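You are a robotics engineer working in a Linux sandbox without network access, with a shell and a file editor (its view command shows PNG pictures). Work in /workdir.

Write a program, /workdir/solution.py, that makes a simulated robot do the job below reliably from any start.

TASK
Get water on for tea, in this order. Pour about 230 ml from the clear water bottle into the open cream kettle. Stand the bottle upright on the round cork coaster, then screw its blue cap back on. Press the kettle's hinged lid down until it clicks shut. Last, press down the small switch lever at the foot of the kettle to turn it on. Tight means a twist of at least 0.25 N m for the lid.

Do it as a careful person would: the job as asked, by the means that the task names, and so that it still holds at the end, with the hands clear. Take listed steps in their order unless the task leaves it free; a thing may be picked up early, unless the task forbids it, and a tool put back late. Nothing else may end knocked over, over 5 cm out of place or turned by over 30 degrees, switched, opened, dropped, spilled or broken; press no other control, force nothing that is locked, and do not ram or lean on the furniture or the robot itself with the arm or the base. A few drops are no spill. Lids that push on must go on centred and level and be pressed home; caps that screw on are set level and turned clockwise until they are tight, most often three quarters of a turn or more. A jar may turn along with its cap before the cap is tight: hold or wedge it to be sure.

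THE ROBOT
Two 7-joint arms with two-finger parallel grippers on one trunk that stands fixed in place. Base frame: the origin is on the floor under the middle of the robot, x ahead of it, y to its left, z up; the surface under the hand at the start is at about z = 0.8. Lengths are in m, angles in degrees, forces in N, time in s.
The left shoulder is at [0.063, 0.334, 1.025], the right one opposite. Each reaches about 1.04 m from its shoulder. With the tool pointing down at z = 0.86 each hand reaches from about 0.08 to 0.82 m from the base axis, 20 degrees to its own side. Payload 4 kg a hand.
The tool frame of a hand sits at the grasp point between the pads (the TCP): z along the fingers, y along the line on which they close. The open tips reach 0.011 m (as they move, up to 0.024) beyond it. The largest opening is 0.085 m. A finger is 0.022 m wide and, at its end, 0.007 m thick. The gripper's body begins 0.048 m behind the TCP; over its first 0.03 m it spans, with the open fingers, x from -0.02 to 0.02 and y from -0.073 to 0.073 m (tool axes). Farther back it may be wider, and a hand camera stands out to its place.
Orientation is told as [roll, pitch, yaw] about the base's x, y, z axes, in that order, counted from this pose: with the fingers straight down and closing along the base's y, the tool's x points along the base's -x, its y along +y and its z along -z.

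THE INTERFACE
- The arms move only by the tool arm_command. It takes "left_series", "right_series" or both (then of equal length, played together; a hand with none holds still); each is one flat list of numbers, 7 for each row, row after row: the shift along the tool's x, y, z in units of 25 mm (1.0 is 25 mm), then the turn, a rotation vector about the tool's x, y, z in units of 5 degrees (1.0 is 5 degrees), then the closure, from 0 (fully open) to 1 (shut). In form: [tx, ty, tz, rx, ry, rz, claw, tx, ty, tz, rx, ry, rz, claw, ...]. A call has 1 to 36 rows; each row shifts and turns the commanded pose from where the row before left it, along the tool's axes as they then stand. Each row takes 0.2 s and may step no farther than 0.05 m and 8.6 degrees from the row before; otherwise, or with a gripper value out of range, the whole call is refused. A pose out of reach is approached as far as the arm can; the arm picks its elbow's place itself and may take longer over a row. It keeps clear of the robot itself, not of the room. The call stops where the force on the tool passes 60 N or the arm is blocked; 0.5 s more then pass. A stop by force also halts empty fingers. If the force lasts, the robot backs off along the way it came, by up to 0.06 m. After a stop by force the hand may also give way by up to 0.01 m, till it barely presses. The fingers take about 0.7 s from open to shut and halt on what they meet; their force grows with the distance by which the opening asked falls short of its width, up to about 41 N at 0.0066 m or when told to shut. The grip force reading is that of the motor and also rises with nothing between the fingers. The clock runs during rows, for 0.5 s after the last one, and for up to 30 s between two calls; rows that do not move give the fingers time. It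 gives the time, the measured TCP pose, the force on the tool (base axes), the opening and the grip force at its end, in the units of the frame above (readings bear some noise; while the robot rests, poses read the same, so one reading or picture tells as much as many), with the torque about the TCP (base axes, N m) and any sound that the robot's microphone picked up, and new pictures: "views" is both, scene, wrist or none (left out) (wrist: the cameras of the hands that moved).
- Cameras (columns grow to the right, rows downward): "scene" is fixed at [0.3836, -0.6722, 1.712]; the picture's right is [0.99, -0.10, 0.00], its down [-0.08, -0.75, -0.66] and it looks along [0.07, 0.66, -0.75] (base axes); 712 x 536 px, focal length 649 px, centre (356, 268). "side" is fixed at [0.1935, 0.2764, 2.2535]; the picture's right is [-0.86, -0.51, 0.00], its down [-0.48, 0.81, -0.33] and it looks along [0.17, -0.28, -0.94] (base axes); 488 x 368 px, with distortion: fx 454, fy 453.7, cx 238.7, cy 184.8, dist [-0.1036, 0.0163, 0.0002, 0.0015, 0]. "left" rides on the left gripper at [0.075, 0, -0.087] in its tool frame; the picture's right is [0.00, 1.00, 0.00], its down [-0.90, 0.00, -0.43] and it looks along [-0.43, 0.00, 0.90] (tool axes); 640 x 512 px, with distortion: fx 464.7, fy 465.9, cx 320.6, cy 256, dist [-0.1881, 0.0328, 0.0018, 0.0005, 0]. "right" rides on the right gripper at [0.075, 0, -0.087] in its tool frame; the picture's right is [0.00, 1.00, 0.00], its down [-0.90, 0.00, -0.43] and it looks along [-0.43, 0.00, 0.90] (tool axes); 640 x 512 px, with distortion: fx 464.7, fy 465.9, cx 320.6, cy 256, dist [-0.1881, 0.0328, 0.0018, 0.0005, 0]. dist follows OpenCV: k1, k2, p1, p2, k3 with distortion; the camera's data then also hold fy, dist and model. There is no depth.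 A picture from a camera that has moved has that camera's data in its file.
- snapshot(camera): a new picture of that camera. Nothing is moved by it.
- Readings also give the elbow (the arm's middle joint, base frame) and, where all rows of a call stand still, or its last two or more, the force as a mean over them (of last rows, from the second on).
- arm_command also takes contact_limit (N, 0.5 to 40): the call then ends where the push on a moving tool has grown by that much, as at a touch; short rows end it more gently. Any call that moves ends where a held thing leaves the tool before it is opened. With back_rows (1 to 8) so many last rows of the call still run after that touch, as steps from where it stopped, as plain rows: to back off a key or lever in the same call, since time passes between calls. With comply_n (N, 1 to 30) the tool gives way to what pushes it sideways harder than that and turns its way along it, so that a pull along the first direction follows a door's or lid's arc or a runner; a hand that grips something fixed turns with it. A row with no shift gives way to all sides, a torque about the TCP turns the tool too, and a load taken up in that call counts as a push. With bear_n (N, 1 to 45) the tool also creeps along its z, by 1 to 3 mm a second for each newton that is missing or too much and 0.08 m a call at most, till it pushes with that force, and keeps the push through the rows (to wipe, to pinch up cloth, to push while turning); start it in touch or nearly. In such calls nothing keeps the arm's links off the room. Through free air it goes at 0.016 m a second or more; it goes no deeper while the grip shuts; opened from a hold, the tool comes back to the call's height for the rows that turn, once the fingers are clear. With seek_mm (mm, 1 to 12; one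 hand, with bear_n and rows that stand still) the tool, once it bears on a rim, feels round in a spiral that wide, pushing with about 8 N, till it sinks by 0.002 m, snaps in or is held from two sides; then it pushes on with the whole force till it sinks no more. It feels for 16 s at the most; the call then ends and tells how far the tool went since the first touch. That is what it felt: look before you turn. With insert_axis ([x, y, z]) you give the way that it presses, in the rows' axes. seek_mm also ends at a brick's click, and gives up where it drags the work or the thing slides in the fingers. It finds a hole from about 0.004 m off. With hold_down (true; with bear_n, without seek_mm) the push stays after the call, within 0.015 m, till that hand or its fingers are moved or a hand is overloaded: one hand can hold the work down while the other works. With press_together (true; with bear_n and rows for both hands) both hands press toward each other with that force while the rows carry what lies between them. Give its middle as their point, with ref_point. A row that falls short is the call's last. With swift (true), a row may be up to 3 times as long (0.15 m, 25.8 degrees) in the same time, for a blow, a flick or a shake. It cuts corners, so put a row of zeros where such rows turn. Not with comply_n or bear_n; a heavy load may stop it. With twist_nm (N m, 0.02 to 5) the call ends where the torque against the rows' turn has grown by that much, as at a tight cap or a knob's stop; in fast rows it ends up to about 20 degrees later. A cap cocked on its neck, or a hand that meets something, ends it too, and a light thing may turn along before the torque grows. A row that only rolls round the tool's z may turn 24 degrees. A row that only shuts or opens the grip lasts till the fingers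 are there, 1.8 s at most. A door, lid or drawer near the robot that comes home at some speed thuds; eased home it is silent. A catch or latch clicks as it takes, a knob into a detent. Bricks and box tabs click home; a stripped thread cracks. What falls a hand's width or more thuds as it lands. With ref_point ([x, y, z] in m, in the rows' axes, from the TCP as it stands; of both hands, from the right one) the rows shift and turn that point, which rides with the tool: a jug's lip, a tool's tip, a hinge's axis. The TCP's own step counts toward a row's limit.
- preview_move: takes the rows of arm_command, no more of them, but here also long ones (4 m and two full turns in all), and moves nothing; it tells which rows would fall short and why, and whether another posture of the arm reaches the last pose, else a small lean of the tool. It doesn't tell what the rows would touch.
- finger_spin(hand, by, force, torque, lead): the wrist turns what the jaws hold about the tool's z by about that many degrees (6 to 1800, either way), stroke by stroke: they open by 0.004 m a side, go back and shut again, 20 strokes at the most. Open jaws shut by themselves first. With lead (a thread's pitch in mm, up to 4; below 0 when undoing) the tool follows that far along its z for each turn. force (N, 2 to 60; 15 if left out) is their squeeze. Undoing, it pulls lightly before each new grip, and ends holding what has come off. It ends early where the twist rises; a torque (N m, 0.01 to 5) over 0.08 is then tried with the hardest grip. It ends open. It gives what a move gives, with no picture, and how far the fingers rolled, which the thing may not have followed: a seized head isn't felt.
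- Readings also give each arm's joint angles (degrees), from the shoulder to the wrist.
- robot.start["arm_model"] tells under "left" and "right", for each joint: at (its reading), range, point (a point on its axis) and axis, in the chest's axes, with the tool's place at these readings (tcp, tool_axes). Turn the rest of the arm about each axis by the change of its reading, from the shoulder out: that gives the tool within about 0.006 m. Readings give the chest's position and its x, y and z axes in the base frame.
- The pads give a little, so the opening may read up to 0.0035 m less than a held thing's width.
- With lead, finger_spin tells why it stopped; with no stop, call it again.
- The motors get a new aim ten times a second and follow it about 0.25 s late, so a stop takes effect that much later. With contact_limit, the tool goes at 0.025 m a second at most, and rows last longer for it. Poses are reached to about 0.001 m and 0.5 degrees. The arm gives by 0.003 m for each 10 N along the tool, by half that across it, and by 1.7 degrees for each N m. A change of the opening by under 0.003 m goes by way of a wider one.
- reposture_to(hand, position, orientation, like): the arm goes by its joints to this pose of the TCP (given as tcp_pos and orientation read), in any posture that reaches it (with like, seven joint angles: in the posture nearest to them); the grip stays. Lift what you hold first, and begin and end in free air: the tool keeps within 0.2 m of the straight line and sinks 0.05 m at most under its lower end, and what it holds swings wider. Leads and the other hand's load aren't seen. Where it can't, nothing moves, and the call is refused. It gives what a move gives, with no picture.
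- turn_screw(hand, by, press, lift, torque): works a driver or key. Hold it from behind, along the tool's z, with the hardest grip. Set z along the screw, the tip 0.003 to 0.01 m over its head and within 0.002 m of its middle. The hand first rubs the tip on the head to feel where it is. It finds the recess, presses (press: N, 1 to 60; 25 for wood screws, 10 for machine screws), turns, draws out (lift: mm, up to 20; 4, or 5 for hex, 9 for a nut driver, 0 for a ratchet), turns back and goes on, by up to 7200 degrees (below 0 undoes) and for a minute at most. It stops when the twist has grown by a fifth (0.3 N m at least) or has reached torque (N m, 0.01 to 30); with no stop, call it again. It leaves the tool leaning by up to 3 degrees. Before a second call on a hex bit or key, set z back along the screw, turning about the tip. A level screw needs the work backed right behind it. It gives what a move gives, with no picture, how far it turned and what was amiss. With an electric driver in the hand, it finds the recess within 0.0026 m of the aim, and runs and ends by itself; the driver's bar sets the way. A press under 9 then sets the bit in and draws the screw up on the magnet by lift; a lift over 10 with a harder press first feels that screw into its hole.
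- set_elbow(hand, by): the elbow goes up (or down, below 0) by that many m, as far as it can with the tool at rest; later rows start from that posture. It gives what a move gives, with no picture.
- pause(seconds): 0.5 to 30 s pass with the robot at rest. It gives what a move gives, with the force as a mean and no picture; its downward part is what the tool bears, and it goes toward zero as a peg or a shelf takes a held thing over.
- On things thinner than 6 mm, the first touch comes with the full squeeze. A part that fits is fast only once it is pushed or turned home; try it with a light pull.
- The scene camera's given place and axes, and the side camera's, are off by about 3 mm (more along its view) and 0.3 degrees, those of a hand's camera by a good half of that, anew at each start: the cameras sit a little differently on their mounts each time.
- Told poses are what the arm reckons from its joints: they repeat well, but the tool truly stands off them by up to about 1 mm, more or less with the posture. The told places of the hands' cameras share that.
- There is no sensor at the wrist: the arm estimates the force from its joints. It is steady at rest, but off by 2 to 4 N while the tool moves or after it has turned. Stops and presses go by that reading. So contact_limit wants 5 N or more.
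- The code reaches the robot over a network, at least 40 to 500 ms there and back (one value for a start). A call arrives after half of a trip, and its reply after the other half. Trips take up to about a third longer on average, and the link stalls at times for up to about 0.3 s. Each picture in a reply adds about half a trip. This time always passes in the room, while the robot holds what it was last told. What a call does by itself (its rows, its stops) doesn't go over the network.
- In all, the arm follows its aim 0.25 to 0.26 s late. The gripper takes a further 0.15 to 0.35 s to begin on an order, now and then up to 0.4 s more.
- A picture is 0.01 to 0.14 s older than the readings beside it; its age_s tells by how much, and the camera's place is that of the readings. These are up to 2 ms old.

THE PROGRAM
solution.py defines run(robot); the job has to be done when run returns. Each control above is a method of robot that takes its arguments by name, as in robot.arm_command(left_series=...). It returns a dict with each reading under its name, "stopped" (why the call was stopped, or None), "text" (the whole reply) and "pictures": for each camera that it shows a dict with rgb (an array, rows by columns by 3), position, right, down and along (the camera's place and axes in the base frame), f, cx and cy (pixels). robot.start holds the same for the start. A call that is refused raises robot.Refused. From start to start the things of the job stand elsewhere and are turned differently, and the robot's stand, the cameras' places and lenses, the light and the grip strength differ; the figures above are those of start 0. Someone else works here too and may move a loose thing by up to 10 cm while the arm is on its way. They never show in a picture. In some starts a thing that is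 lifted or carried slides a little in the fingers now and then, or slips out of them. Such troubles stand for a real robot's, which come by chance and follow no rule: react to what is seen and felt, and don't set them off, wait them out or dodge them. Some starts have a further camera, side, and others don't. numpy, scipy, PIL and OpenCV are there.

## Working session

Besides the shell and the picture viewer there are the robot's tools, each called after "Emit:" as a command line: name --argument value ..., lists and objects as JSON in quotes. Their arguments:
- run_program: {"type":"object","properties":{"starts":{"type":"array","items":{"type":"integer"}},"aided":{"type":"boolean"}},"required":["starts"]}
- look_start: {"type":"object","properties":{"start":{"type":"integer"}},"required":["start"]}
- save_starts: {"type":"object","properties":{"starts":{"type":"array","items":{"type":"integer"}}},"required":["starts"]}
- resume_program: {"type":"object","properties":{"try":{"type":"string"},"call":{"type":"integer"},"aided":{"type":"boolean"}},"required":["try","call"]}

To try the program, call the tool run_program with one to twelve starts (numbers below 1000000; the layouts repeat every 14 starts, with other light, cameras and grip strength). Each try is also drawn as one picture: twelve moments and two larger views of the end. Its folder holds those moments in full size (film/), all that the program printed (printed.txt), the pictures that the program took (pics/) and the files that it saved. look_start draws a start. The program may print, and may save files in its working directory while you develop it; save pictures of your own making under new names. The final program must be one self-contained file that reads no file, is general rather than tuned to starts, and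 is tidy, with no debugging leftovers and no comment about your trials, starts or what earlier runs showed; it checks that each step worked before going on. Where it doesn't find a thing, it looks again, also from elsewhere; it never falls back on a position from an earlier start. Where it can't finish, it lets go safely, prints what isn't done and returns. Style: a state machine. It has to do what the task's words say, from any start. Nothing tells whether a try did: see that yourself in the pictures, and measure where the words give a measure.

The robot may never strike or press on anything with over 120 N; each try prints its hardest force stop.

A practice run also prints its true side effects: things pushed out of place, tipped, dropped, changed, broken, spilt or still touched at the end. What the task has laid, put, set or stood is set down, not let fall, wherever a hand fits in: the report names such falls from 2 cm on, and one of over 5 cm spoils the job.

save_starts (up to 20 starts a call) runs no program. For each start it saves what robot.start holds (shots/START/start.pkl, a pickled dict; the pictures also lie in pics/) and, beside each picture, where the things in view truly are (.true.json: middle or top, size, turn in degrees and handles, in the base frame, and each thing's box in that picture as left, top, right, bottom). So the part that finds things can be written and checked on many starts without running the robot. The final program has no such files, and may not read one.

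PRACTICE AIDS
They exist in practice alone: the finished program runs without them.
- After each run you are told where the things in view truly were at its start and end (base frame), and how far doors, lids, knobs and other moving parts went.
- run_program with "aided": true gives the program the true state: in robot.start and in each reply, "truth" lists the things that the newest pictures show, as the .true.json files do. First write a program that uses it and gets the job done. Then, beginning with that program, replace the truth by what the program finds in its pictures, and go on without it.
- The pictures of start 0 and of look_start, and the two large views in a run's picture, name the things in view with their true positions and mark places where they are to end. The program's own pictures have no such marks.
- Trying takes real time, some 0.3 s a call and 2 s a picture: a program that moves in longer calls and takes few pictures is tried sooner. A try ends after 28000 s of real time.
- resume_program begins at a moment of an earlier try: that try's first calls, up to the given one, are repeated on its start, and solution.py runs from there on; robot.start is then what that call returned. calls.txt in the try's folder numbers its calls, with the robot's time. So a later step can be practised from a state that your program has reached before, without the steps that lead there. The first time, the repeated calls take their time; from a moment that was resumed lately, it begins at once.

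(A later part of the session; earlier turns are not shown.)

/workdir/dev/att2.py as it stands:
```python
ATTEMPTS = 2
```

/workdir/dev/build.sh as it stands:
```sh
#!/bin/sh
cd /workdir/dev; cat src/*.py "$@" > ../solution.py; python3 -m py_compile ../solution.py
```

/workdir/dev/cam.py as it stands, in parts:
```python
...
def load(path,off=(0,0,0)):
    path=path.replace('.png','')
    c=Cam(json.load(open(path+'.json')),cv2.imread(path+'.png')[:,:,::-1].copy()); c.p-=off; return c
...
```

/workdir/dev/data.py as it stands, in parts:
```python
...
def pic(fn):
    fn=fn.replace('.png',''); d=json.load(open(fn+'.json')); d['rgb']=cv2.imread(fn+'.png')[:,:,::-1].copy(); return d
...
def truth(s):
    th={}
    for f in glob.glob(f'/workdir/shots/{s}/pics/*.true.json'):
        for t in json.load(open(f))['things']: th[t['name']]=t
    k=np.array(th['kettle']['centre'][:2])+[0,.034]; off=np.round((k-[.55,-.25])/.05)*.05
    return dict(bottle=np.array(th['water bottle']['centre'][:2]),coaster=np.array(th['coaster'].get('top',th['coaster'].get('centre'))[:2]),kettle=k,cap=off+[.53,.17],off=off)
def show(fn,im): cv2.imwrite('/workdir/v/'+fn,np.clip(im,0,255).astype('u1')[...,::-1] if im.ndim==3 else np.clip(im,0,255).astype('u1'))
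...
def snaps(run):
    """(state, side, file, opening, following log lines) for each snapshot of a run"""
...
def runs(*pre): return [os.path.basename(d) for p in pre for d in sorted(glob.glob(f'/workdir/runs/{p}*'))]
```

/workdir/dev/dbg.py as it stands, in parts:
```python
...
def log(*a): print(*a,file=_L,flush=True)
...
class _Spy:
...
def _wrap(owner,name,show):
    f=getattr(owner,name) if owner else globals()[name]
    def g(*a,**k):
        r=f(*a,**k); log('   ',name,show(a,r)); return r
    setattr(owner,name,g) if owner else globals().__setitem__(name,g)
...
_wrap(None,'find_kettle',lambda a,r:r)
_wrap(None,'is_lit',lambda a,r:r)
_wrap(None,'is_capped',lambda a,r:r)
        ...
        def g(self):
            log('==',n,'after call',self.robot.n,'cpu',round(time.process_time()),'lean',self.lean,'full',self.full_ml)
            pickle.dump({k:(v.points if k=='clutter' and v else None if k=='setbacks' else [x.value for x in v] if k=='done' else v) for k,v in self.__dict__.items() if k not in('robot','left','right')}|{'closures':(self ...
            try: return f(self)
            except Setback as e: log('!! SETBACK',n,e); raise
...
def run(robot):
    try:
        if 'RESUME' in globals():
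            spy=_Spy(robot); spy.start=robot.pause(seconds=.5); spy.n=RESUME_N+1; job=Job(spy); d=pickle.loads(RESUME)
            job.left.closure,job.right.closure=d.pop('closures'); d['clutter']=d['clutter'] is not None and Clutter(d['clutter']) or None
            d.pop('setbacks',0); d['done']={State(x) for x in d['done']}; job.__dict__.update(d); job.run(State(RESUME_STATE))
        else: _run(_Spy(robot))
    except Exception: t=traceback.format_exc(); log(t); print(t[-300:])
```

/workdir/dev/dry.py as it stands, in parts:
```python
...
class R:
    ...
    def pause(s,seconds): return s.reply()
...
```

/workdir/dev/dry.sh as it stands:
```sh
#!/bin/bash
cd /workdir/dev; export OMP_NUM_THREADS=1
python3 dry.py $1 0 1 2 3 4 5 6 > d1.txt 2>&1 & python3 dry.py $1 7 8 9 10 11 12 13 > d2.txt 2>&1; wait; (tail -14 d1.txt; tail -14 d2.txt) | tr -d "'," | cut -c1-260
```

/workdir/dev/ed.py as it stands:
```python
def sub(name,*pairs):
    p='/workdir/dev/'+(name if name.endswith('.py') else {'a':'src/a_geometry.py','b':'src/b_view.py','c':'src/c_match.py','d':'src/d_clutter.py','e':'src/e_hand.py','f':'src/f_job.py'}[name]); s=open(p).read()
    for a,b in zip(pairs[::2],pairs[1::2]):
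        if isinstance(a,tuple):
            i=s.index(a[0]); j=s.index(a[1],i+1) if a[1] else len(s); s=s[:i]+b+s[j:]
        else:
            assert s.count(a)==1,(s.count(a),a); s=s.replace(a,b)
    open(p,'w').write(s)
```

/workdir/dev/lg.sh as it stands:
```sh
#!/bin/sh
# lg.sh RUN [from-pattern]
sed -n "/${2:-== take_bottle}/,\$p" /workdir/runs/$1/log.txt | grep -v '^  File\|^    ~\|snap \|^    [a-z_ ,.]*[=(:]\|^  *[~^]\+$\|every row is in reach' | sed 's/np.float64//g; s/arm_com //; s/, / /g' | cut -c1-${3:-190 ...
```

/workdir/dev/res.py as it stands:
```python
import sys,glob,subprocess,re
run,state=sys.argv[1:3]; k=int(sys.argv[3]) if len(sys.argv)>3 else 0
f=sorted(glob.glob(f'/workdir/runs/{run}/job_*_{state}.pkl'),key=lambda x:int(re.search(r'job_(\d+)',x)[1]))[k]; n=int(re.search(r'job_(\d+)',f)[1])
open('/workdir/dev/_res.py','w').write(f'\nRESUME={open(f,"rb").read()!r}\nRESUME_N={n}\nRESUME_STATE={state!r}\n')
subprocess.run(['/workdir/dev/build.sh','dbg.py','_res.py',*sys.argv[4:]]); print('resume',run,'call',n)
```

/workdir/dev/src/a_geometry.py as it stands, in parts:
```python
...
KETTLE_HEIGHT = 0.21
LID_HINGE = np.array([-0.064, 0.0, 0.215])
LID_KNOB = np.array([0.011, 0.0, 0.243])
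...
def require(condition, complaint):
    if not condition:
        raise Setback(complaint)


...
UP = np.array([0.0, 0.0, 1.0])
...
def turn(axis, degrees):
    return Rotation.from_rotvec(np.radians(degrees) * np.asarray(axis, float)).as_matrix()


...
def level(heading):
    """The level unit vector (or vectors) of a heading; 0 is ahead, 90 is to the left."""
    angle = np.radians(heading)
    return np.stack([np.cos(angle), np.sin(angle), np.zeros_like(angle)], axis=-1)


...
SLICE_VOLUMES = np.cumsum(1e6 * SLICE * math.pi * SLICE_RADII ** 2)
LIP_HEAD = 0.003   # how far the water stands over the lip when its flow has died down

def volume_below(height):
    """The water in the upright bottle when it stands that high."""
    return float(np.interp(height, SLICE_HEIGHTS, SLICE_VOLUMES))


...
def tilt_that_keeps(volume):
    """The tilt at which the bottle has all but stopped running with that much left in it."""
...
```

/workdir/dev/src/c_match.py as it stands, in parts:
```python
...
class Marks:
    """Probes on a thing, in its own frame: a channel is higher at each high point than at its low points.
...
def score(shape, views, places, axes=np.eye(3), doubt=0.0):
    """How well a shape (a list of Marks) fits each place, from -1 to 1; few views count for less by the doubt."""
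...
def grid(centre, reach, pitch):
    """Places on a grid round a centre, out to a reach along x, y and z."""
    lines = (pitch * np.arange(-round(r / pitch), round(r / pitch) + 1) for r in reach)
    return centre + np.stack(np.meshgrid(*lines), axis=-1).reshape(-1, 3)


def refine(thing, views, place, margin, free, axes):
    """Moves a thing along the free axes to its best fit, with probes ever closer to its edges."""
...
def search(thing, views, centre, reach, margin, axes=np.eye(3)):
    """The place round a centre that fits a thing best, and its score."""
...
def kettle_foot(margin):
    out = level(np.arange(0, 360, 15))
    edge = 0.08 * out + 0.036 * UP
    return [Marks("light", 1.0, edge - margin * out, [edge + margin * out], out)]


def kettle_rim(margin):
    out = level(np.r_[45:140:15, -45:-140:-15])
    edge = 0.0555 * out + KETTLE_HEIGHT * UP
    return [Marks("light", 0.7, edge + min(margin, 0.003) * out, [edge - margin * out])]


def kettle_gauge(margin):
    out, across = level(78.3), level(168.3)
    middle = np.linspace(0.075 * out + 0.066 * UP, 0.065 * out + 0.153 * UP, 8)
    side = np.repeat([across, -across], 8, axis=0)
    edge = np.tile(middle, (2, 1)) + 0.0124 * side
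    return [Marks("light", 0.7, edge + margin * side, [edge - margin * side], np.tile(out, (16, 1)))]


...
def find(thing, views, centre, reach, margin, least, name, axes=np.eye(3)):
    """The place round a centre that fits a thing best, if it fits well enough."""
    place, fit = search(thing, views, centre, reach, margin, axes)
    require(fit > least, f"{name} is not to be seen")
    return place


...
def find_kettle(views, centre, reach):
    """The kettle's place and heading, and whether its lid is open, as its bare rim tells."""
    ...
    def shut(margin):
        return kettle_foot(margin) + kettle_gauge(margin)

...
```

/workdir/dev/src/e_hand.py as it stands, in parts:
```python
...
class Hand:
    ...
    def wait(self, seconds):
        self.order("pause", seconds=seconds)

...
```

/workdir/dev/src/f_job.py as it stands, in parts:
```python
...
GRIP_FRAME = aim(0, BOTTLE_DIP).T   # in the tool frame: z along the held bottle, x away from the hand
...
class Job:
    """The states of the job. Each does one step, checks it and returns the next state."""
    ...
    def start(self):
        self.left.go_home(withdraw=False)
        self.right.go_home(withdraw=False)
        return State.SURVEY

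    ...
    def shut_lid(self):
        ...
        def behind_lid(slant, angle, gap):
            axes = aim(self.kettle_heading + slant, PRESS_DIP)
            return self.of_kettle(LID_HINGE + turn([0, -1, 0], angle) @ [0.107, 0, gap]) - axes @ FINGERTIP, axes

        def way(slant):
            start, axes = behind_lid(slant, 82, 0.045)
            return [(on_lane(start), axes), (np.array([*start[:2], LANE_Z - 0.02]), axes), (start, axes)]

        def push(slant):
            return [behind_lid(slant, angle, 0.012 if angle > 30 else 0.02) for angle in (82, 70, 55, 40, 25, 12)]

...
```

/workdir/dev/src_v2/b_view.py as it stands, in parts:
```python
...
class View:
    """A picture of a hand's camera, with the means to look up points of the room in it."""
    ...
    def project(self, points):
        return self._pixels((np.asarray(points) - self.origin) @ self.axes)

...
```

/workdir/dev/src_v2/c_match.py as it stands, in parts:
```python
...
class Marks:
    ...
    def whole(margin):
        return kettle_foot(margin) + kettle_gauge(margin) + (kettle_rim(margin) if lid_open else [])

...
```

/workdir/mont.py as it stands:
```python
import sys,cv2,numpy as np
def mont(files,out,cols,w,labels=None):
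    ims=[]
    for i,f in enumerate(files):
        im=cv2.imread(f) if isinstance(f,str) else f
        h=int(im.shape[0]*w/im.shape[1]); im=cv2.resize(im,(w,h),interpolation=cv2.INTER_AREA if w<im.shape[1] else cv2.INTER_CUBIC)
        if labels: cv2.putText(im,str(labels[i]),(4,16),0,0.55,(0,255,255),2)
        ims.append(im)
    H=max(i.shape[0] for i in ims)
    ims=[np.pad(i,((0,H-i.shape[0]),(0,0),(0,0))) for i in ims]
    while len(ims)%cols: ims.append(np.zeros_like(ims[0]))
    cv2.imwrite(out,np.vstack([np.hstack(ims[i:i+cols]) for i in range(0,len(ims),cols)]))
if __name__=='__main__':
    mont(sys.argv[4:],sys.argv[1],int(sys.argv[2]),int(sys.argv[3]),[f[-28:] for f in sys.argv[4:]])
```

```bash
cd /workdir; python3 - <<'E'
import sys; sys.path.insert(0,'dev')
from ed import sub
sub('c','''def kettle_rim(margin):
    out = level(np.r_[45:140:15, -45:-140:-15])
    edge = 0.0555 * out + KETTLE_HEIGHT * UP
    return [Marks("light", 0.7, edge + min(margin, 0.003) * out, [edge - margin * out])]
''','''def kettle_rim(margin):
    """The bare rim round the dark opening: its two sides between spout and hinge."""
    sides = [level(sign * np.arange(45, 140, 15)) for sign in (1, -1)]
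    return [Marks("light", 0.7, (0.0555 + min(margin, 0.003)) * out + KETTLE_HEIGHT * UP,
                  [(0.0555 - margin) * out + KETTLE_HEIGHT * UP]) for out in sides]
''',
('    def shut(margin):','def is_capped'),'''    def whole(margin):
        return kettle_foot(margin) + kettle_gauge(margin) + (kettle_rim(margin) if is_open else [])

    def gauge_fit(heading, margin=0.004):
        return score(kettle_gauge(margin), views, place, turn(UP, heading), 0.15 * len(views))[0]

    place = find(body, views, centre, reach, 0.006, 0.35, "the kettle")
    heading = max(np.arange(-180, 180, 1.5), key=gauge_fit)
    require(gauge_fit(heading) > 0.15, "the kettle's water gauge is not to be seen")
    axes = turn(UP, heading)
    places = grid(place, (0.006, 0.006, 0), 0.001)
    is_open = np.min([score([side], views, places, axes) for side in kettle_rim(0.003)], axis=0).max() > 0.4
    place = refine(whole, views, place, 0.004, np.array([1, 1, 0]), axes)
    return place, max(heading + np.arange(-4, 4.1, 0.5), key=lambda other: gauge_fit(other, 0.002)), is_open


''','(blue > np.nanmedian(blue) + 0.35) & (light > np.nanmedian(light) + 0.5)','(blue > np.nanmedian(blue) + 0.3) & (light > np.nanmedian(light) + 0.4)')
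E
cat > dev/t28.py <<'E'
exec(open('/workdir/dev/data.py').read())
def test(V,k0,st):
    k,h,op=find_kettle(V,k0,(.06,.06,0)); A=turn(UP,h); P=grid(k,(.006,.006,0),.001)
    hs=np.arange(-180,180,3); g=np.array([score(kettle_gauge(.004),V,k,turn(UP,x),.15*len(V))[0] for x in hs])
    return '%s %s %.0f %d rim %.2f gauge %.2f/%.2f'%(st[:4],((k-k0)[:2]*1000).round(0),h,op,np.min([score([x],V,P,A) for x in kettle_rim(.003)],axis=0).max(),g.max(),g[abs(hs-h)>15].max())
for r in runs('015_start5','016','017'):
    S=snaps(r); o=[]; s0=int(r.split('start')[1])%14; kt=truth(s0)['kettle']; k0=np.array([*kt,.8])
    for st in('survey','shut_lid','switch_on'):
        V=[View(pic(s['file']),s['w']) for s in S if s['state']==st][:10 if st=='survey' else 2]
        if V: o.append(test(V,k0,st))
    print(r[4:],' | '.join(o))
    if r=='017_start23':
        V=[View(pic(s['file']),s['w']) for s in S if s['state']=='survey'][:5]; ims=[]
        for v in V:
            c=v.project(k0+.11*UP).astype(int); im=cv2.copyMakeBorder(v.rgb,150,150,150,150,0); ims.append(im[c[1]+30:c[1]+270,c[0]+30:c[0]+270])
        show('a.png',np.hstack(ims))
E
python3 dev/t28.py
```

```text
start5 surv [2. 0.] 90 1 rim 0.74 gauge 0.66/0.04
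start14 surv [-1. -2.] 88 1 rim 0.76 gauge 0.69/0.15
start15 surv [-1. -4.] 89 1 rim 0.88 gauge 0.73/0.12 | shut [ 0. -4.] 88 1 rim 0.79 gauge 0.84/0.28
start16 surv [-1. -2.] 88 1 rim 0.80 gauge 0.69/0.06
start17 surv [ 2. -3.] 89 1 rim 0.90 gauge 0.72/0.08
start18 surv [1. 2.] 90 1 rim 0.83 gauge 0.65/0.03
start19 surv [1. 0.] 90 1 rim 0.86 gauge 0.68/0.01
start20 surv [-1. -4.] 88 1 rim 0.76 gauge 0.73/0.13
start21 surv [ 0. -1.] 87 1 rim 0.65 gauge 0.46/0.06 | shut [-1. -2.] 88 1 rim 0.85 gauge 0.74/0.16 | swit [-4. -1.] 89 1 rim 0.42 gauge 0.64/0.08
start22 surv [ 2. -2.] 91 1 rim 0.84 gauge 0.64/0.05 | shut [ 3. -1.] 90 1 rim 0.82 gauge 0.70/0.03 | swit [ 2. -6.] 87 1 rim 0.51 gauge 0.73/0.08
start23 surv [1. 1.] 90 1 rim 0.70 gauge 0.31/0.19 | shut [ 2. -1.] 88 1 rim 0.80 gauge 0.82/0.23 | swit [ 1. -2.] 87 0 rim 0.44 gauge 0.69/0.00
start24 surv [-1. -1.] 88 1 rim 0.74 gauge 0.67/0.11 | shut [-0. -1.] 88 1 rim 0.83 gauge 0.84/0.27 | swit [-2. -3.] 87 1 rim 0.48 gauge 0.65/0.05
start25 surv [-0. -2.] 88 1 rim 0.76 gauge 0.72/0.06 | shut [ 0. -3.] 88 1 rim 0.81 gauge 0.79/0.15 | swit [-2. -3.] 88 1 rim 0.54 gauge 0.81/0.14
```

View /workdir/v/a.png

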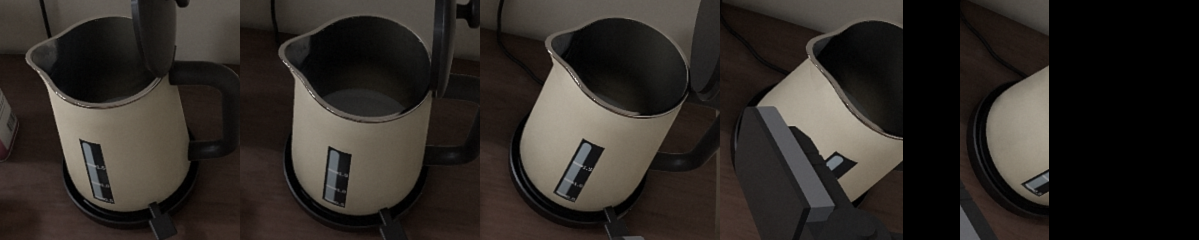

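```bash
cd /workdir; python3 - <<'E'
import sys; sys.path.insert(0,'dev')
from ed import sub
sub('c',('def kettle_rim','def kettle_gauge'),'''def kettle_rim(margin):
    out = level(np.r_[45:140:15, -45:-140:-15])
    edge = 0.0555 * out + KETTLE_HEIGHT * UP
    return [Marks("light", 0.7, edge + min(margin, 0.003) * out, [edge - margin * out])]


def open_lid():
    """The top of the dark lid as it stands open, against the wall."""
    out, raised = level(np.arange(-45, 46, 15)), turn([0, -1, 0], LID_OPEN)
    high, low = (LID_HINGE + ([0.064, 0, 0.003] + radius * out) @ raised.T for radius in (0.075, 0.05))
    return [Marks("light", 0.4, high, [low])]


''','return [Marks("light", 0.7, edge + margin * side,','return [Marks("light", 0.4, edge + margin * side,',
('    places = grid(place, (0.006','    place = refine(whole'),'    is_open = score(open_lid(), views, place, axes)[0] > 0.4\n')
sub('a','LID_HINGE = np.array([-0.064, 0.0, 0.215])','LID_HINGE, LID_OPEN = np.array([-0.064, 0.0, 0.215]), 82')
sub('f','behind_lid(slant, 82, 0.045)','behind_lid(slant, LID_OPEN, 0.045)','for angle in (82, 70, 55, 40, 25, 12)]','for angle in (LID_OPEN, 70, 55, 40, 25, 12)]')
sub('t28.py',"np.min([score([x],V,P,A) for x in kettle_rim(.003)],axis=0).max()","score(open_lid(),V,k,A)[0]","rim %","lid %")
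E
python3 dev/t28.py
```

```text
start5 surv [2. 0.] 90 1 lid 0.70 gauge 0.76/0.09
start14 surv [-1. -2.] 88 1 lid 0.52 gauge 0.75/0.21
start15 surv [-1. -4.] 89 1 lid 0.26 gauge 0.79/0.17 | shut [ 0. -3.] 89 1 lid 0.56 gauge 0.87/0.23
start16 surv [-1. -2.] 88 0 lid 0.39 gauge 0.77/0.10
start17 surv [ 2. -3.] 89 1 lid 0.40 gauge 0.78/0.13
start18 surv [1. 2.] 90 1 lid 0.51 gauge 0.71/0.06
start19 surv [1. 0.] 90 1 lid 0.69 gauge 0.77/0.02
start20 surv [-1. -4.] 88 1 lid 0.50 gauge 0.80/0.19
start21 surv [ 0. -1.] 87 1 lid 0.55 gauge 0.57/0.11 | shut [-1. -2.] 88 1 lid 0.62 gauge 0.86/0.23 | swit [-1. -1.] 88 0 lid 0.05 gauge 0.85/0.19
start22 surv [ 2. -3.] 90 1 lid 0.43 gauge 0.71/0.03 | shut [ 3. -1.] 90 1 lid 0.53 gauge 0.86/0.05 | swit [ 4. -4.] 88 0 lid -0.01 gauge 0.79/0.42
start23 surv [1. 0.] 90 1 lid 0.57 gauge 0.57/0.12 | shut [ 2. -1.] 88 1 lid 0.66 gauge 0.87/0.29 | swit [ 1. -2.] 87 0 lid 0.06 gauge 0.78/0.01
start24 surv [-1. -2.] 88 0 lid 0.21 gauge 0.78/0.23 | shut [-0. -1.] 88 1 lid 0.59 gauge 0.87/0.41 | swit [-0. -2.] 87 0 lid 0.05 gauge 0.74/0.00
start25 surv [-0. -2.] 88 1 lid 0.46 gauge 0.77/0.10 | shut [-0. -4.] 87 1 lid 0.56 gauge 0.83/0.00 | swit [ 0. -2.] 88 0 lid 0.04 gauge 0.87/0.11
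```

```bash
cd /workdir; python3 - <<'E'
import sys; sys.path.insert(0,'dev')
from ed import sub
sub('c',('    def whole(margin):','def is_capped'),'''    def shut(margin):
        return kettle_foot(margin) + kettle_gauge(margin)

    def opened(margin):
        return shut(margin) + kettle_rim(margin)

    def gauge_fit(heading, margin=0.004):
        return score(kettle_gauge(margin), views, place, turn(UP, heading), 0.15 * len(views))[0]

    place = find(body, views, centre, reach, 0.006, 0.35, "the kettle")
    heading = max(np.arange(-180, 180, 1.5), key=gauge_fit)
    require(gauge_fit(heading) > 0.25, "the kettle's water gauge is not to be seen")
    axes, in_the_level = turn(UP, heading), np.array([1, 1, 0])
    place = refine(opened, views, place, 0.004, in_the_level, axes)
    is_open = sum(score(shape, views, place, axes)[0] for shape in (open_lid(), kettle_rim(0.003))) > 0.72
    if not is_open:
        place = refine(shut, views, place, 0.004, in_the_level, axes)
    return place, max(heading + np.arange(-4, 4.1, 0.5), key=lambda other: gauge_fit(other, 0.002)), is_open


''',', as its bare rim tells','')
E
python3 dev/t28.py | cut -c1-170; python3 - <<'E'
import pickle,glob
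print(glob.glob('/workdir/runs/017_start24/job_*'))
E
cat > dev/x_spill.py <<'E'
_pour=Job.pour
def _spill(self):
    self.kettle=self.kettle+[-.13,0,.03]; self.full_ml=volume_below(.1412); self.lean=0.0
    globals()['find']=lambda thing,views,centre,reach,margin,least,name,axes=np.eye(3): search(thing,views,centre,reach,margin,axes)[0]
    _pour(self); log('lean',self.lean); self.right.wait(3); return None
Job.pour=_spill
E
python3 dev/res.py 017_start24 pour 0 x_spill.py; sed -n 36,40p runs/017_start24/calls.txt
```

```text
start5 surv [2. 0.] 90 1 lid 0.70 gauge 0.76/0.09
start14 surv [-1. -2.] 88 1 lid 0.52 gauge 0.75/0.21
start15 surv [-1. -4.] 89 1 lid 0.26 gauge 0.79/0.17 | shut [ 0. -3.] 89 1 lid 0.56 gauge 0.87/0.23
start16 surv [-1. -2.] 88 1 lid 0.39 gauge 0.77/0.10
start17 surv [ 2. -3.] 89 1 lid 0.40 gauge 0.78/0.13
start18 surv [1. 2.] 90 1 lid 0.51 gauge 0.71/0.06
start19 surv [1. 0.] 90 1 lid 0.69 gauge 0.77/0.02
start20 surv [-1. -4.] 88 1 lid 0.50 gauge 0.80/0.19
start21 surv [ 0. -1.] 87 1 lid 0.55 gauge 0.57/0.11 | shut [-1. -2.] 88 1 lid 0.62 gauge 0.86/0.23 | swit [-1. -1.] 88 0 lid 0.05 gauge 0.85/0.19
start22 surv [ 2. -3.] 90 1 lid 0.43 gauge 0.71/0.03 | shut [ 3. -1.] 90 1 lid 0.53 gauge 0.86/0.05 | swit [ 4. -4.] 88 0 lid -0.00 gauge 0.80/0.42
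start23 surv [1. 0.] 90 1 lid 0.57 gauge 0.57/0.12 | shut [ 2. -1.] 88 1 lid 0.66 gauge 0.87/0.29 | swit [ 1. -2.] 87 0 lid 0.06 gauge 0.78/0.01
start24 surv [-0. -1.] 88 1 lid 0.25 gauge 0.71/0.10 | shut [-0. -1.] 88 1 lid 0.59 gauge 0.87/0.41 | swit [-0. -2.] 87 0 lid 0.05 gauge 0.73/0.01
start25 surv [-0. -2.] 88 1 lid 0.46 gauge 0.77/0.10 | shut [-0. -4.] 87 1 lid 0.56 gauge 0.83/0.00 | swit [ 0. -2.] 88 0 lid 0.04 gauge 0.87/0.10
['/workdir/runs/017_start24/job_0_start.pkl', '/workdir/runs/017_start24/job_24_take_bottle.pkl', '/workdir/runs/017_start24/job_159_shut_lid.pkl', '/workdir/runs/017_start24/job_2_survey.pkl', '/workdir/runs/017_start24/job_90_survey.pkl', '/workdir/runs/017_start24/job_65_take_cap.pkl', '/workdir/runs/017_start24/job_112_take_cap.pkl', '/workdir/runs/017_start24/job_128_screw_cap.pkl', '/workdir/runs/017_start24/job_172_switch_on.pkl', '/workdir/runs/017_start24/job_47_stand_bottle.pkl', '/workdir/runs/017_start24/job_79_recover.pkl', '/workdir/runs/017_start24/job_38_pour.pkl']
resume 017_start24 call 38
36 84.8 s snapshot
37 88.1 s arm_command
38 88.1 s snapshot
39 92.0 s arm_command
40 92.0 s snapshot
```

Emit:
resume_program --try "017_start24" --call 38 --aided true

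```text
start 24: the program ran to its end; ended at 89 s after 1 calls; force stops 0; side effects: water is still touched; picture: runs/018_start24/film.png
truly, at the start (base frame, m): water bottle middle [0.812, 0.177, 0.906], turned 130.0 degrees; kettle middle [0.65, -0.234, 0.914], turned -90.0 degrees; coaster top [0.598, 0.355, 0.806], turned -138.0 degrees; kettle lid middle [0.65, -0.255, 1.072], turned to 82.0 degrees (shut 0.0, open 82.0); kettle switch middle [0.553, -0.258, 0.838], turned to 0.0 degrees (shut 0.0, open 14.0); tumbler middle [0.53, 0.15, 0.846], turned -90.0 degrees; teaspoon middle [0.485, -0.1, 0.807], turned -85.0 degrees
truly, at the end (base frame, m): water bottle middle [0.697, 0.148, 1.1], turned 130.0 degrees; kettle middle [0.65, -0.234, 0.914], turned -90.0 degrees; coaster top [0.598, 0.355, 0.806], turned -138.0 degrees; kettle lid middle [0.65, -0.255, 1.072], turned to 82.0 degrees (shut 0.0, open 82.0); kettle switch middle [0.553, -0.258, 0.838], turned to 0.0 degrees (shut 0.0, open 14.0); spray bottle trigger middle [0.72, 0.317, 1.025], turned to -0.0 degrees (shut 0.0, open 20.0); lid middle [0.68, 0.01, 0.907], turned -90.0 degrees; spray bottle middle [0.72, 0.28, 0.935], turned -90.0 degrees; kettle base plug middle [0.845, -0.06, 0.98], turned -90.0 degrees; tea tin middle [0.68, 0.01, 0.856], turned -90.0 degrees; lid middle [0.63, 0.22, 0.806], turned -90.0 degrees; tumbler middle [0.53, 0.15, 0.846], turned -90.0 degrees; mug middle [0.54, 0.01, 0.847], turned -120.0 degrees; kettle base cord middle [0.802, -0.095, 0.838]; sponge middle [0.73, 0.385, 0.816]; coaster middle [0.598, 0.355, 0.803], turned -138.0 degrees
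truly, parts that move: kettle lid turns from 0 (shut) to 82 (open) degrees: 82 at the start, 82 to 82 on the way, 82 at the end; kettle switch turns from 0 (shut) to 14 (open) degrees: 0 at the start, 0 to 0 on the way, 0 at the end; spray bottle trigger turns from 0 (shut) to 20 (open) degrees: -0 at the start, -0 to -0 on the way, -0 at the end
.arm = robot, side, Arm(robot.start, side)
                                                   ~~~^^^^^^^^^^^^^^^^^^^
  File "solution.py", line 520, in __init__
    model, chest = start["arm_model"][side], np.array(start["chest position"])
                   ~~~~~^^^^^^^^^^^^^
KeyError: 'arm_model'
```

```bash
cd /workdir; python3 - <<'E'
import sys; sys.path.insert(0,'dev')
from ed import sub
sub('dbg.py',"spy.start=robot.pause(seconds=.5);","spy.start={**robot.pause(seconds=.5),'arm_model':ARM_MODEL};")
sub('res.py',"import sys,glob,subprocess,re","import sys,glob,subprocess,re,pickle\nAM=pickle.load(open('/workdir/shots/0/start.pkl','rb'))['arm_model']","\\nRESUME_N={n}","\\nARM_MODEL={AM!r}\\nRESUME_N={n}")
E
python3 dev/res.py 017_start24 pour 0 x_spill.py; grep ARM_MODEL= dev/_res.py | cut -c1-200
```

```text
resume 017_start24 call 38
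ARM_MODEL={'left': {'at': [38.88, 17.21, -4.67, 53.6, 1.46, 109.19, 137.14], 'range': [[-175.0, 175.0], [-126.0, 126.0], [-175.0, 175.0], [2.0, 145.0], [-175.0, 175.0], [-117.0, 117.0], [-175.0, 175.0
```

Emit:
resume_program --try "017_start24" --call 38 --aided true

```text
start 24: the program ran to its end; ended at 137 s after 11 calls; force stops 0; side effects: spilled 243 ml or g; water is still touched; something was spilt; picture: runs/019_start24/film.png
truly, at the start (base frame, m): water bottle middle [0.812, 0.177, 0.906], turned 130.0 degrees; kettle middle [0.65, -0.234, 0.914], turned -90.0 degrees; coaster top [0.598, 0.355, 0.806], turned -138.0 degrees; kettle lid middle [0.65, -0.255, 1.072], turned to 82.0 degrees (shut 0.0, open 82.0); kettle switch middle [0.553, -0.258, 0.838], turned to 0.0 degrees (shut 0.0, open 14.0); tumbler middle [0.53, 0.15, 0.846], turned -90.0 degrees; teaspoon middle [0.485, -0.1, 0.807], turned -85.0 degrees
truly, at the end (base frame, m): water bottle middle [0.6, -0.055, 1.134], turned 73.0 degrees; kettle middle [0.65, -0.234, 0.914], turned -90.0 degrees; coaster top [0.598, 0.355, 0.806], turned -138.0 degrees; kettle lid middle [0.65, -0.255, 1.072], turned to 81.8 degrees (shut 0.0, open 82.0); kettle switch middle [0.553, -0.258, 0.838], turned to 0.0 degrees (shut 0.0, open 14.0); lid middle [0.68, 0.01, 0.907], turned -90.0 degrees; kettle base plug middle [0.845, -0.06, 0.98], turned -90.0 degrees; tea tin middle [0.68, 0.01, 0.856], turned -90.0 degrees; mug middle [0.54, 0.01, 0.847], turned -120.0 degrees; teaspoon middle [0.485, -0.1, 0.807], turned -85.0 degrees; kettle base cord middle [0.802, -0.095, 0.838]; kettle base middle [0.65, -0.202, 0.811], turned -90.0 degrees; tumbler middle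 [0.53, 0.15, 0.846], turned -90.0 degrees; spray bottle middle [0.72, 0.28, 0.935], turned -90.0 degrees; lid middle [0.63, 0.22, 0.806], turned -90.0 degrees
truly, parts that move: kettle lid turns from 0 (shut) to 82 (open) degrees: 82 at the start, 81.8 to 82 on the way, 81.8 at the end; kettle switch turns from 0 (shut) to 14 (open) degrees: 0 at the start, 0 to 0 on the way, 0 at the end; spray bottle trigger turns from 0 (shut) to 20 (open) degrees: -0 at the start, -0 to -0 on the way, -0 at the end
```

```bash
cd /workdir; dev/lg.sh 019_start24 "== pour" 150 | sed 's/ F \[.*//'; python3 - <<'E'
exec(open('/workdir/dev/data.py').read())
for LIP_HEAD in (.003,.0025,.002,.0015,.001): print(LIP_HEAD,[round(tilt_that_keeps(404.3-v),2) for v in(215,230,243)])
E
```

```text
== pour after call 39 cpu 1 lean 0.0 full 404.5741500194743
    ranked [(-25 53) (-35 33) (-15 87) (-5 274)]
40 r t 93.2 [0.5965 -0.05 1.1631] w 0.0605 q [56 38 4 59 -123 -91 82]
    search ring_shape [0.     0.0012 0.0649] fit 0.80 d [ 0.   1.2 -1.1]
    look_at_held_bottle [ 0.05    1.225  64.9125]
    search kettle_rim [ 0.5329 -0.189   0.83  ] fit 0.24 d [13.9 13.5  0. ]
42 r t 98.1 [0.5597 -0.125 1.1322] w 0.0605 q [52 8 7 118 -91 -43 -10]
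43 r t 106.0 [0.562 -0.1186 1.13] w 0.0605 q [50 9 6 127 -63 -46 -53]
44 r t 108.3 [0.5625 -0.1175 1.1342] w 0.0605 q [49 10 6 129 -58 -48 -62]
45 pause r t 124.9 [0.5625 -0.1175 1.1339] w 0.0605 q [49 10 6 129 -58 -48 -63]
46 r t 130.6 [0.5972 -0.0508 1.1626] w 0.0605 q [56 38 4 59 -123 -90 82]
47 pause r t 132.2 [0.5975 -0.0512 1.163] w 0.0605 q [55 38 4 59 -123 -90 82]
      TRUTH water bottle [0.599 -0.053 1.134] -> [0.6 -0.055 1.134] 0
    search ring_shape [0.0005 0.001  0.0651] fit 0.81 d [ 0.5  1.  -0.9]
    look_at_held_bottle [ 0.525   1.0375 65.0875]
    search water_shape [ 0.0042  0.0019 -0.0828] fit 0.79 d [ 3.7  0.9 -9. ]
lean -1.4271205010125487
49 pause r t 136.6 [0.5976 -0.0512 1.1629] w 0.0605 q [55 38 4 59 -123 -90 82]
0.003 [88.45, 89.12, 89.7]
0.0025 [88.21, 88.88, 89.46]
0.002 [87.98, 88.64, 89.23]
0.0015 [87.74, 88.41, 88.99]
0.001 [87.51, 88.18, 88.76]
```

```bash
cd /workdir; python3 - <<'E'
import sys; sys.path.insert(0,'dev')
from ed import sub
sub('a','LIP_HEAD = 0.003 ','LIP_HEAD = 0.0018 ')
sub('dbg.py',"_wrap(None,'is_lit'","_wrap(Hand,'wait',lambda a,r:'tilt %.2f'%np.degrees(np.arccos((a[0].axes@GRIP_FRAME)[2,2])))\n_wrap(None,'is_lit'")
E
dev/dry.sh - | cut -c1-100 | grep -v "{}"; dev/build.sh dbg.py att2.py
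```

```text
0  [15 -30 50 -40] [take_br set_car] {screw_cap/r/joint: -2} 3
3  [15 -30 40 -40] [take_br set_car] {set_cap/r/arms: -1} 4
```

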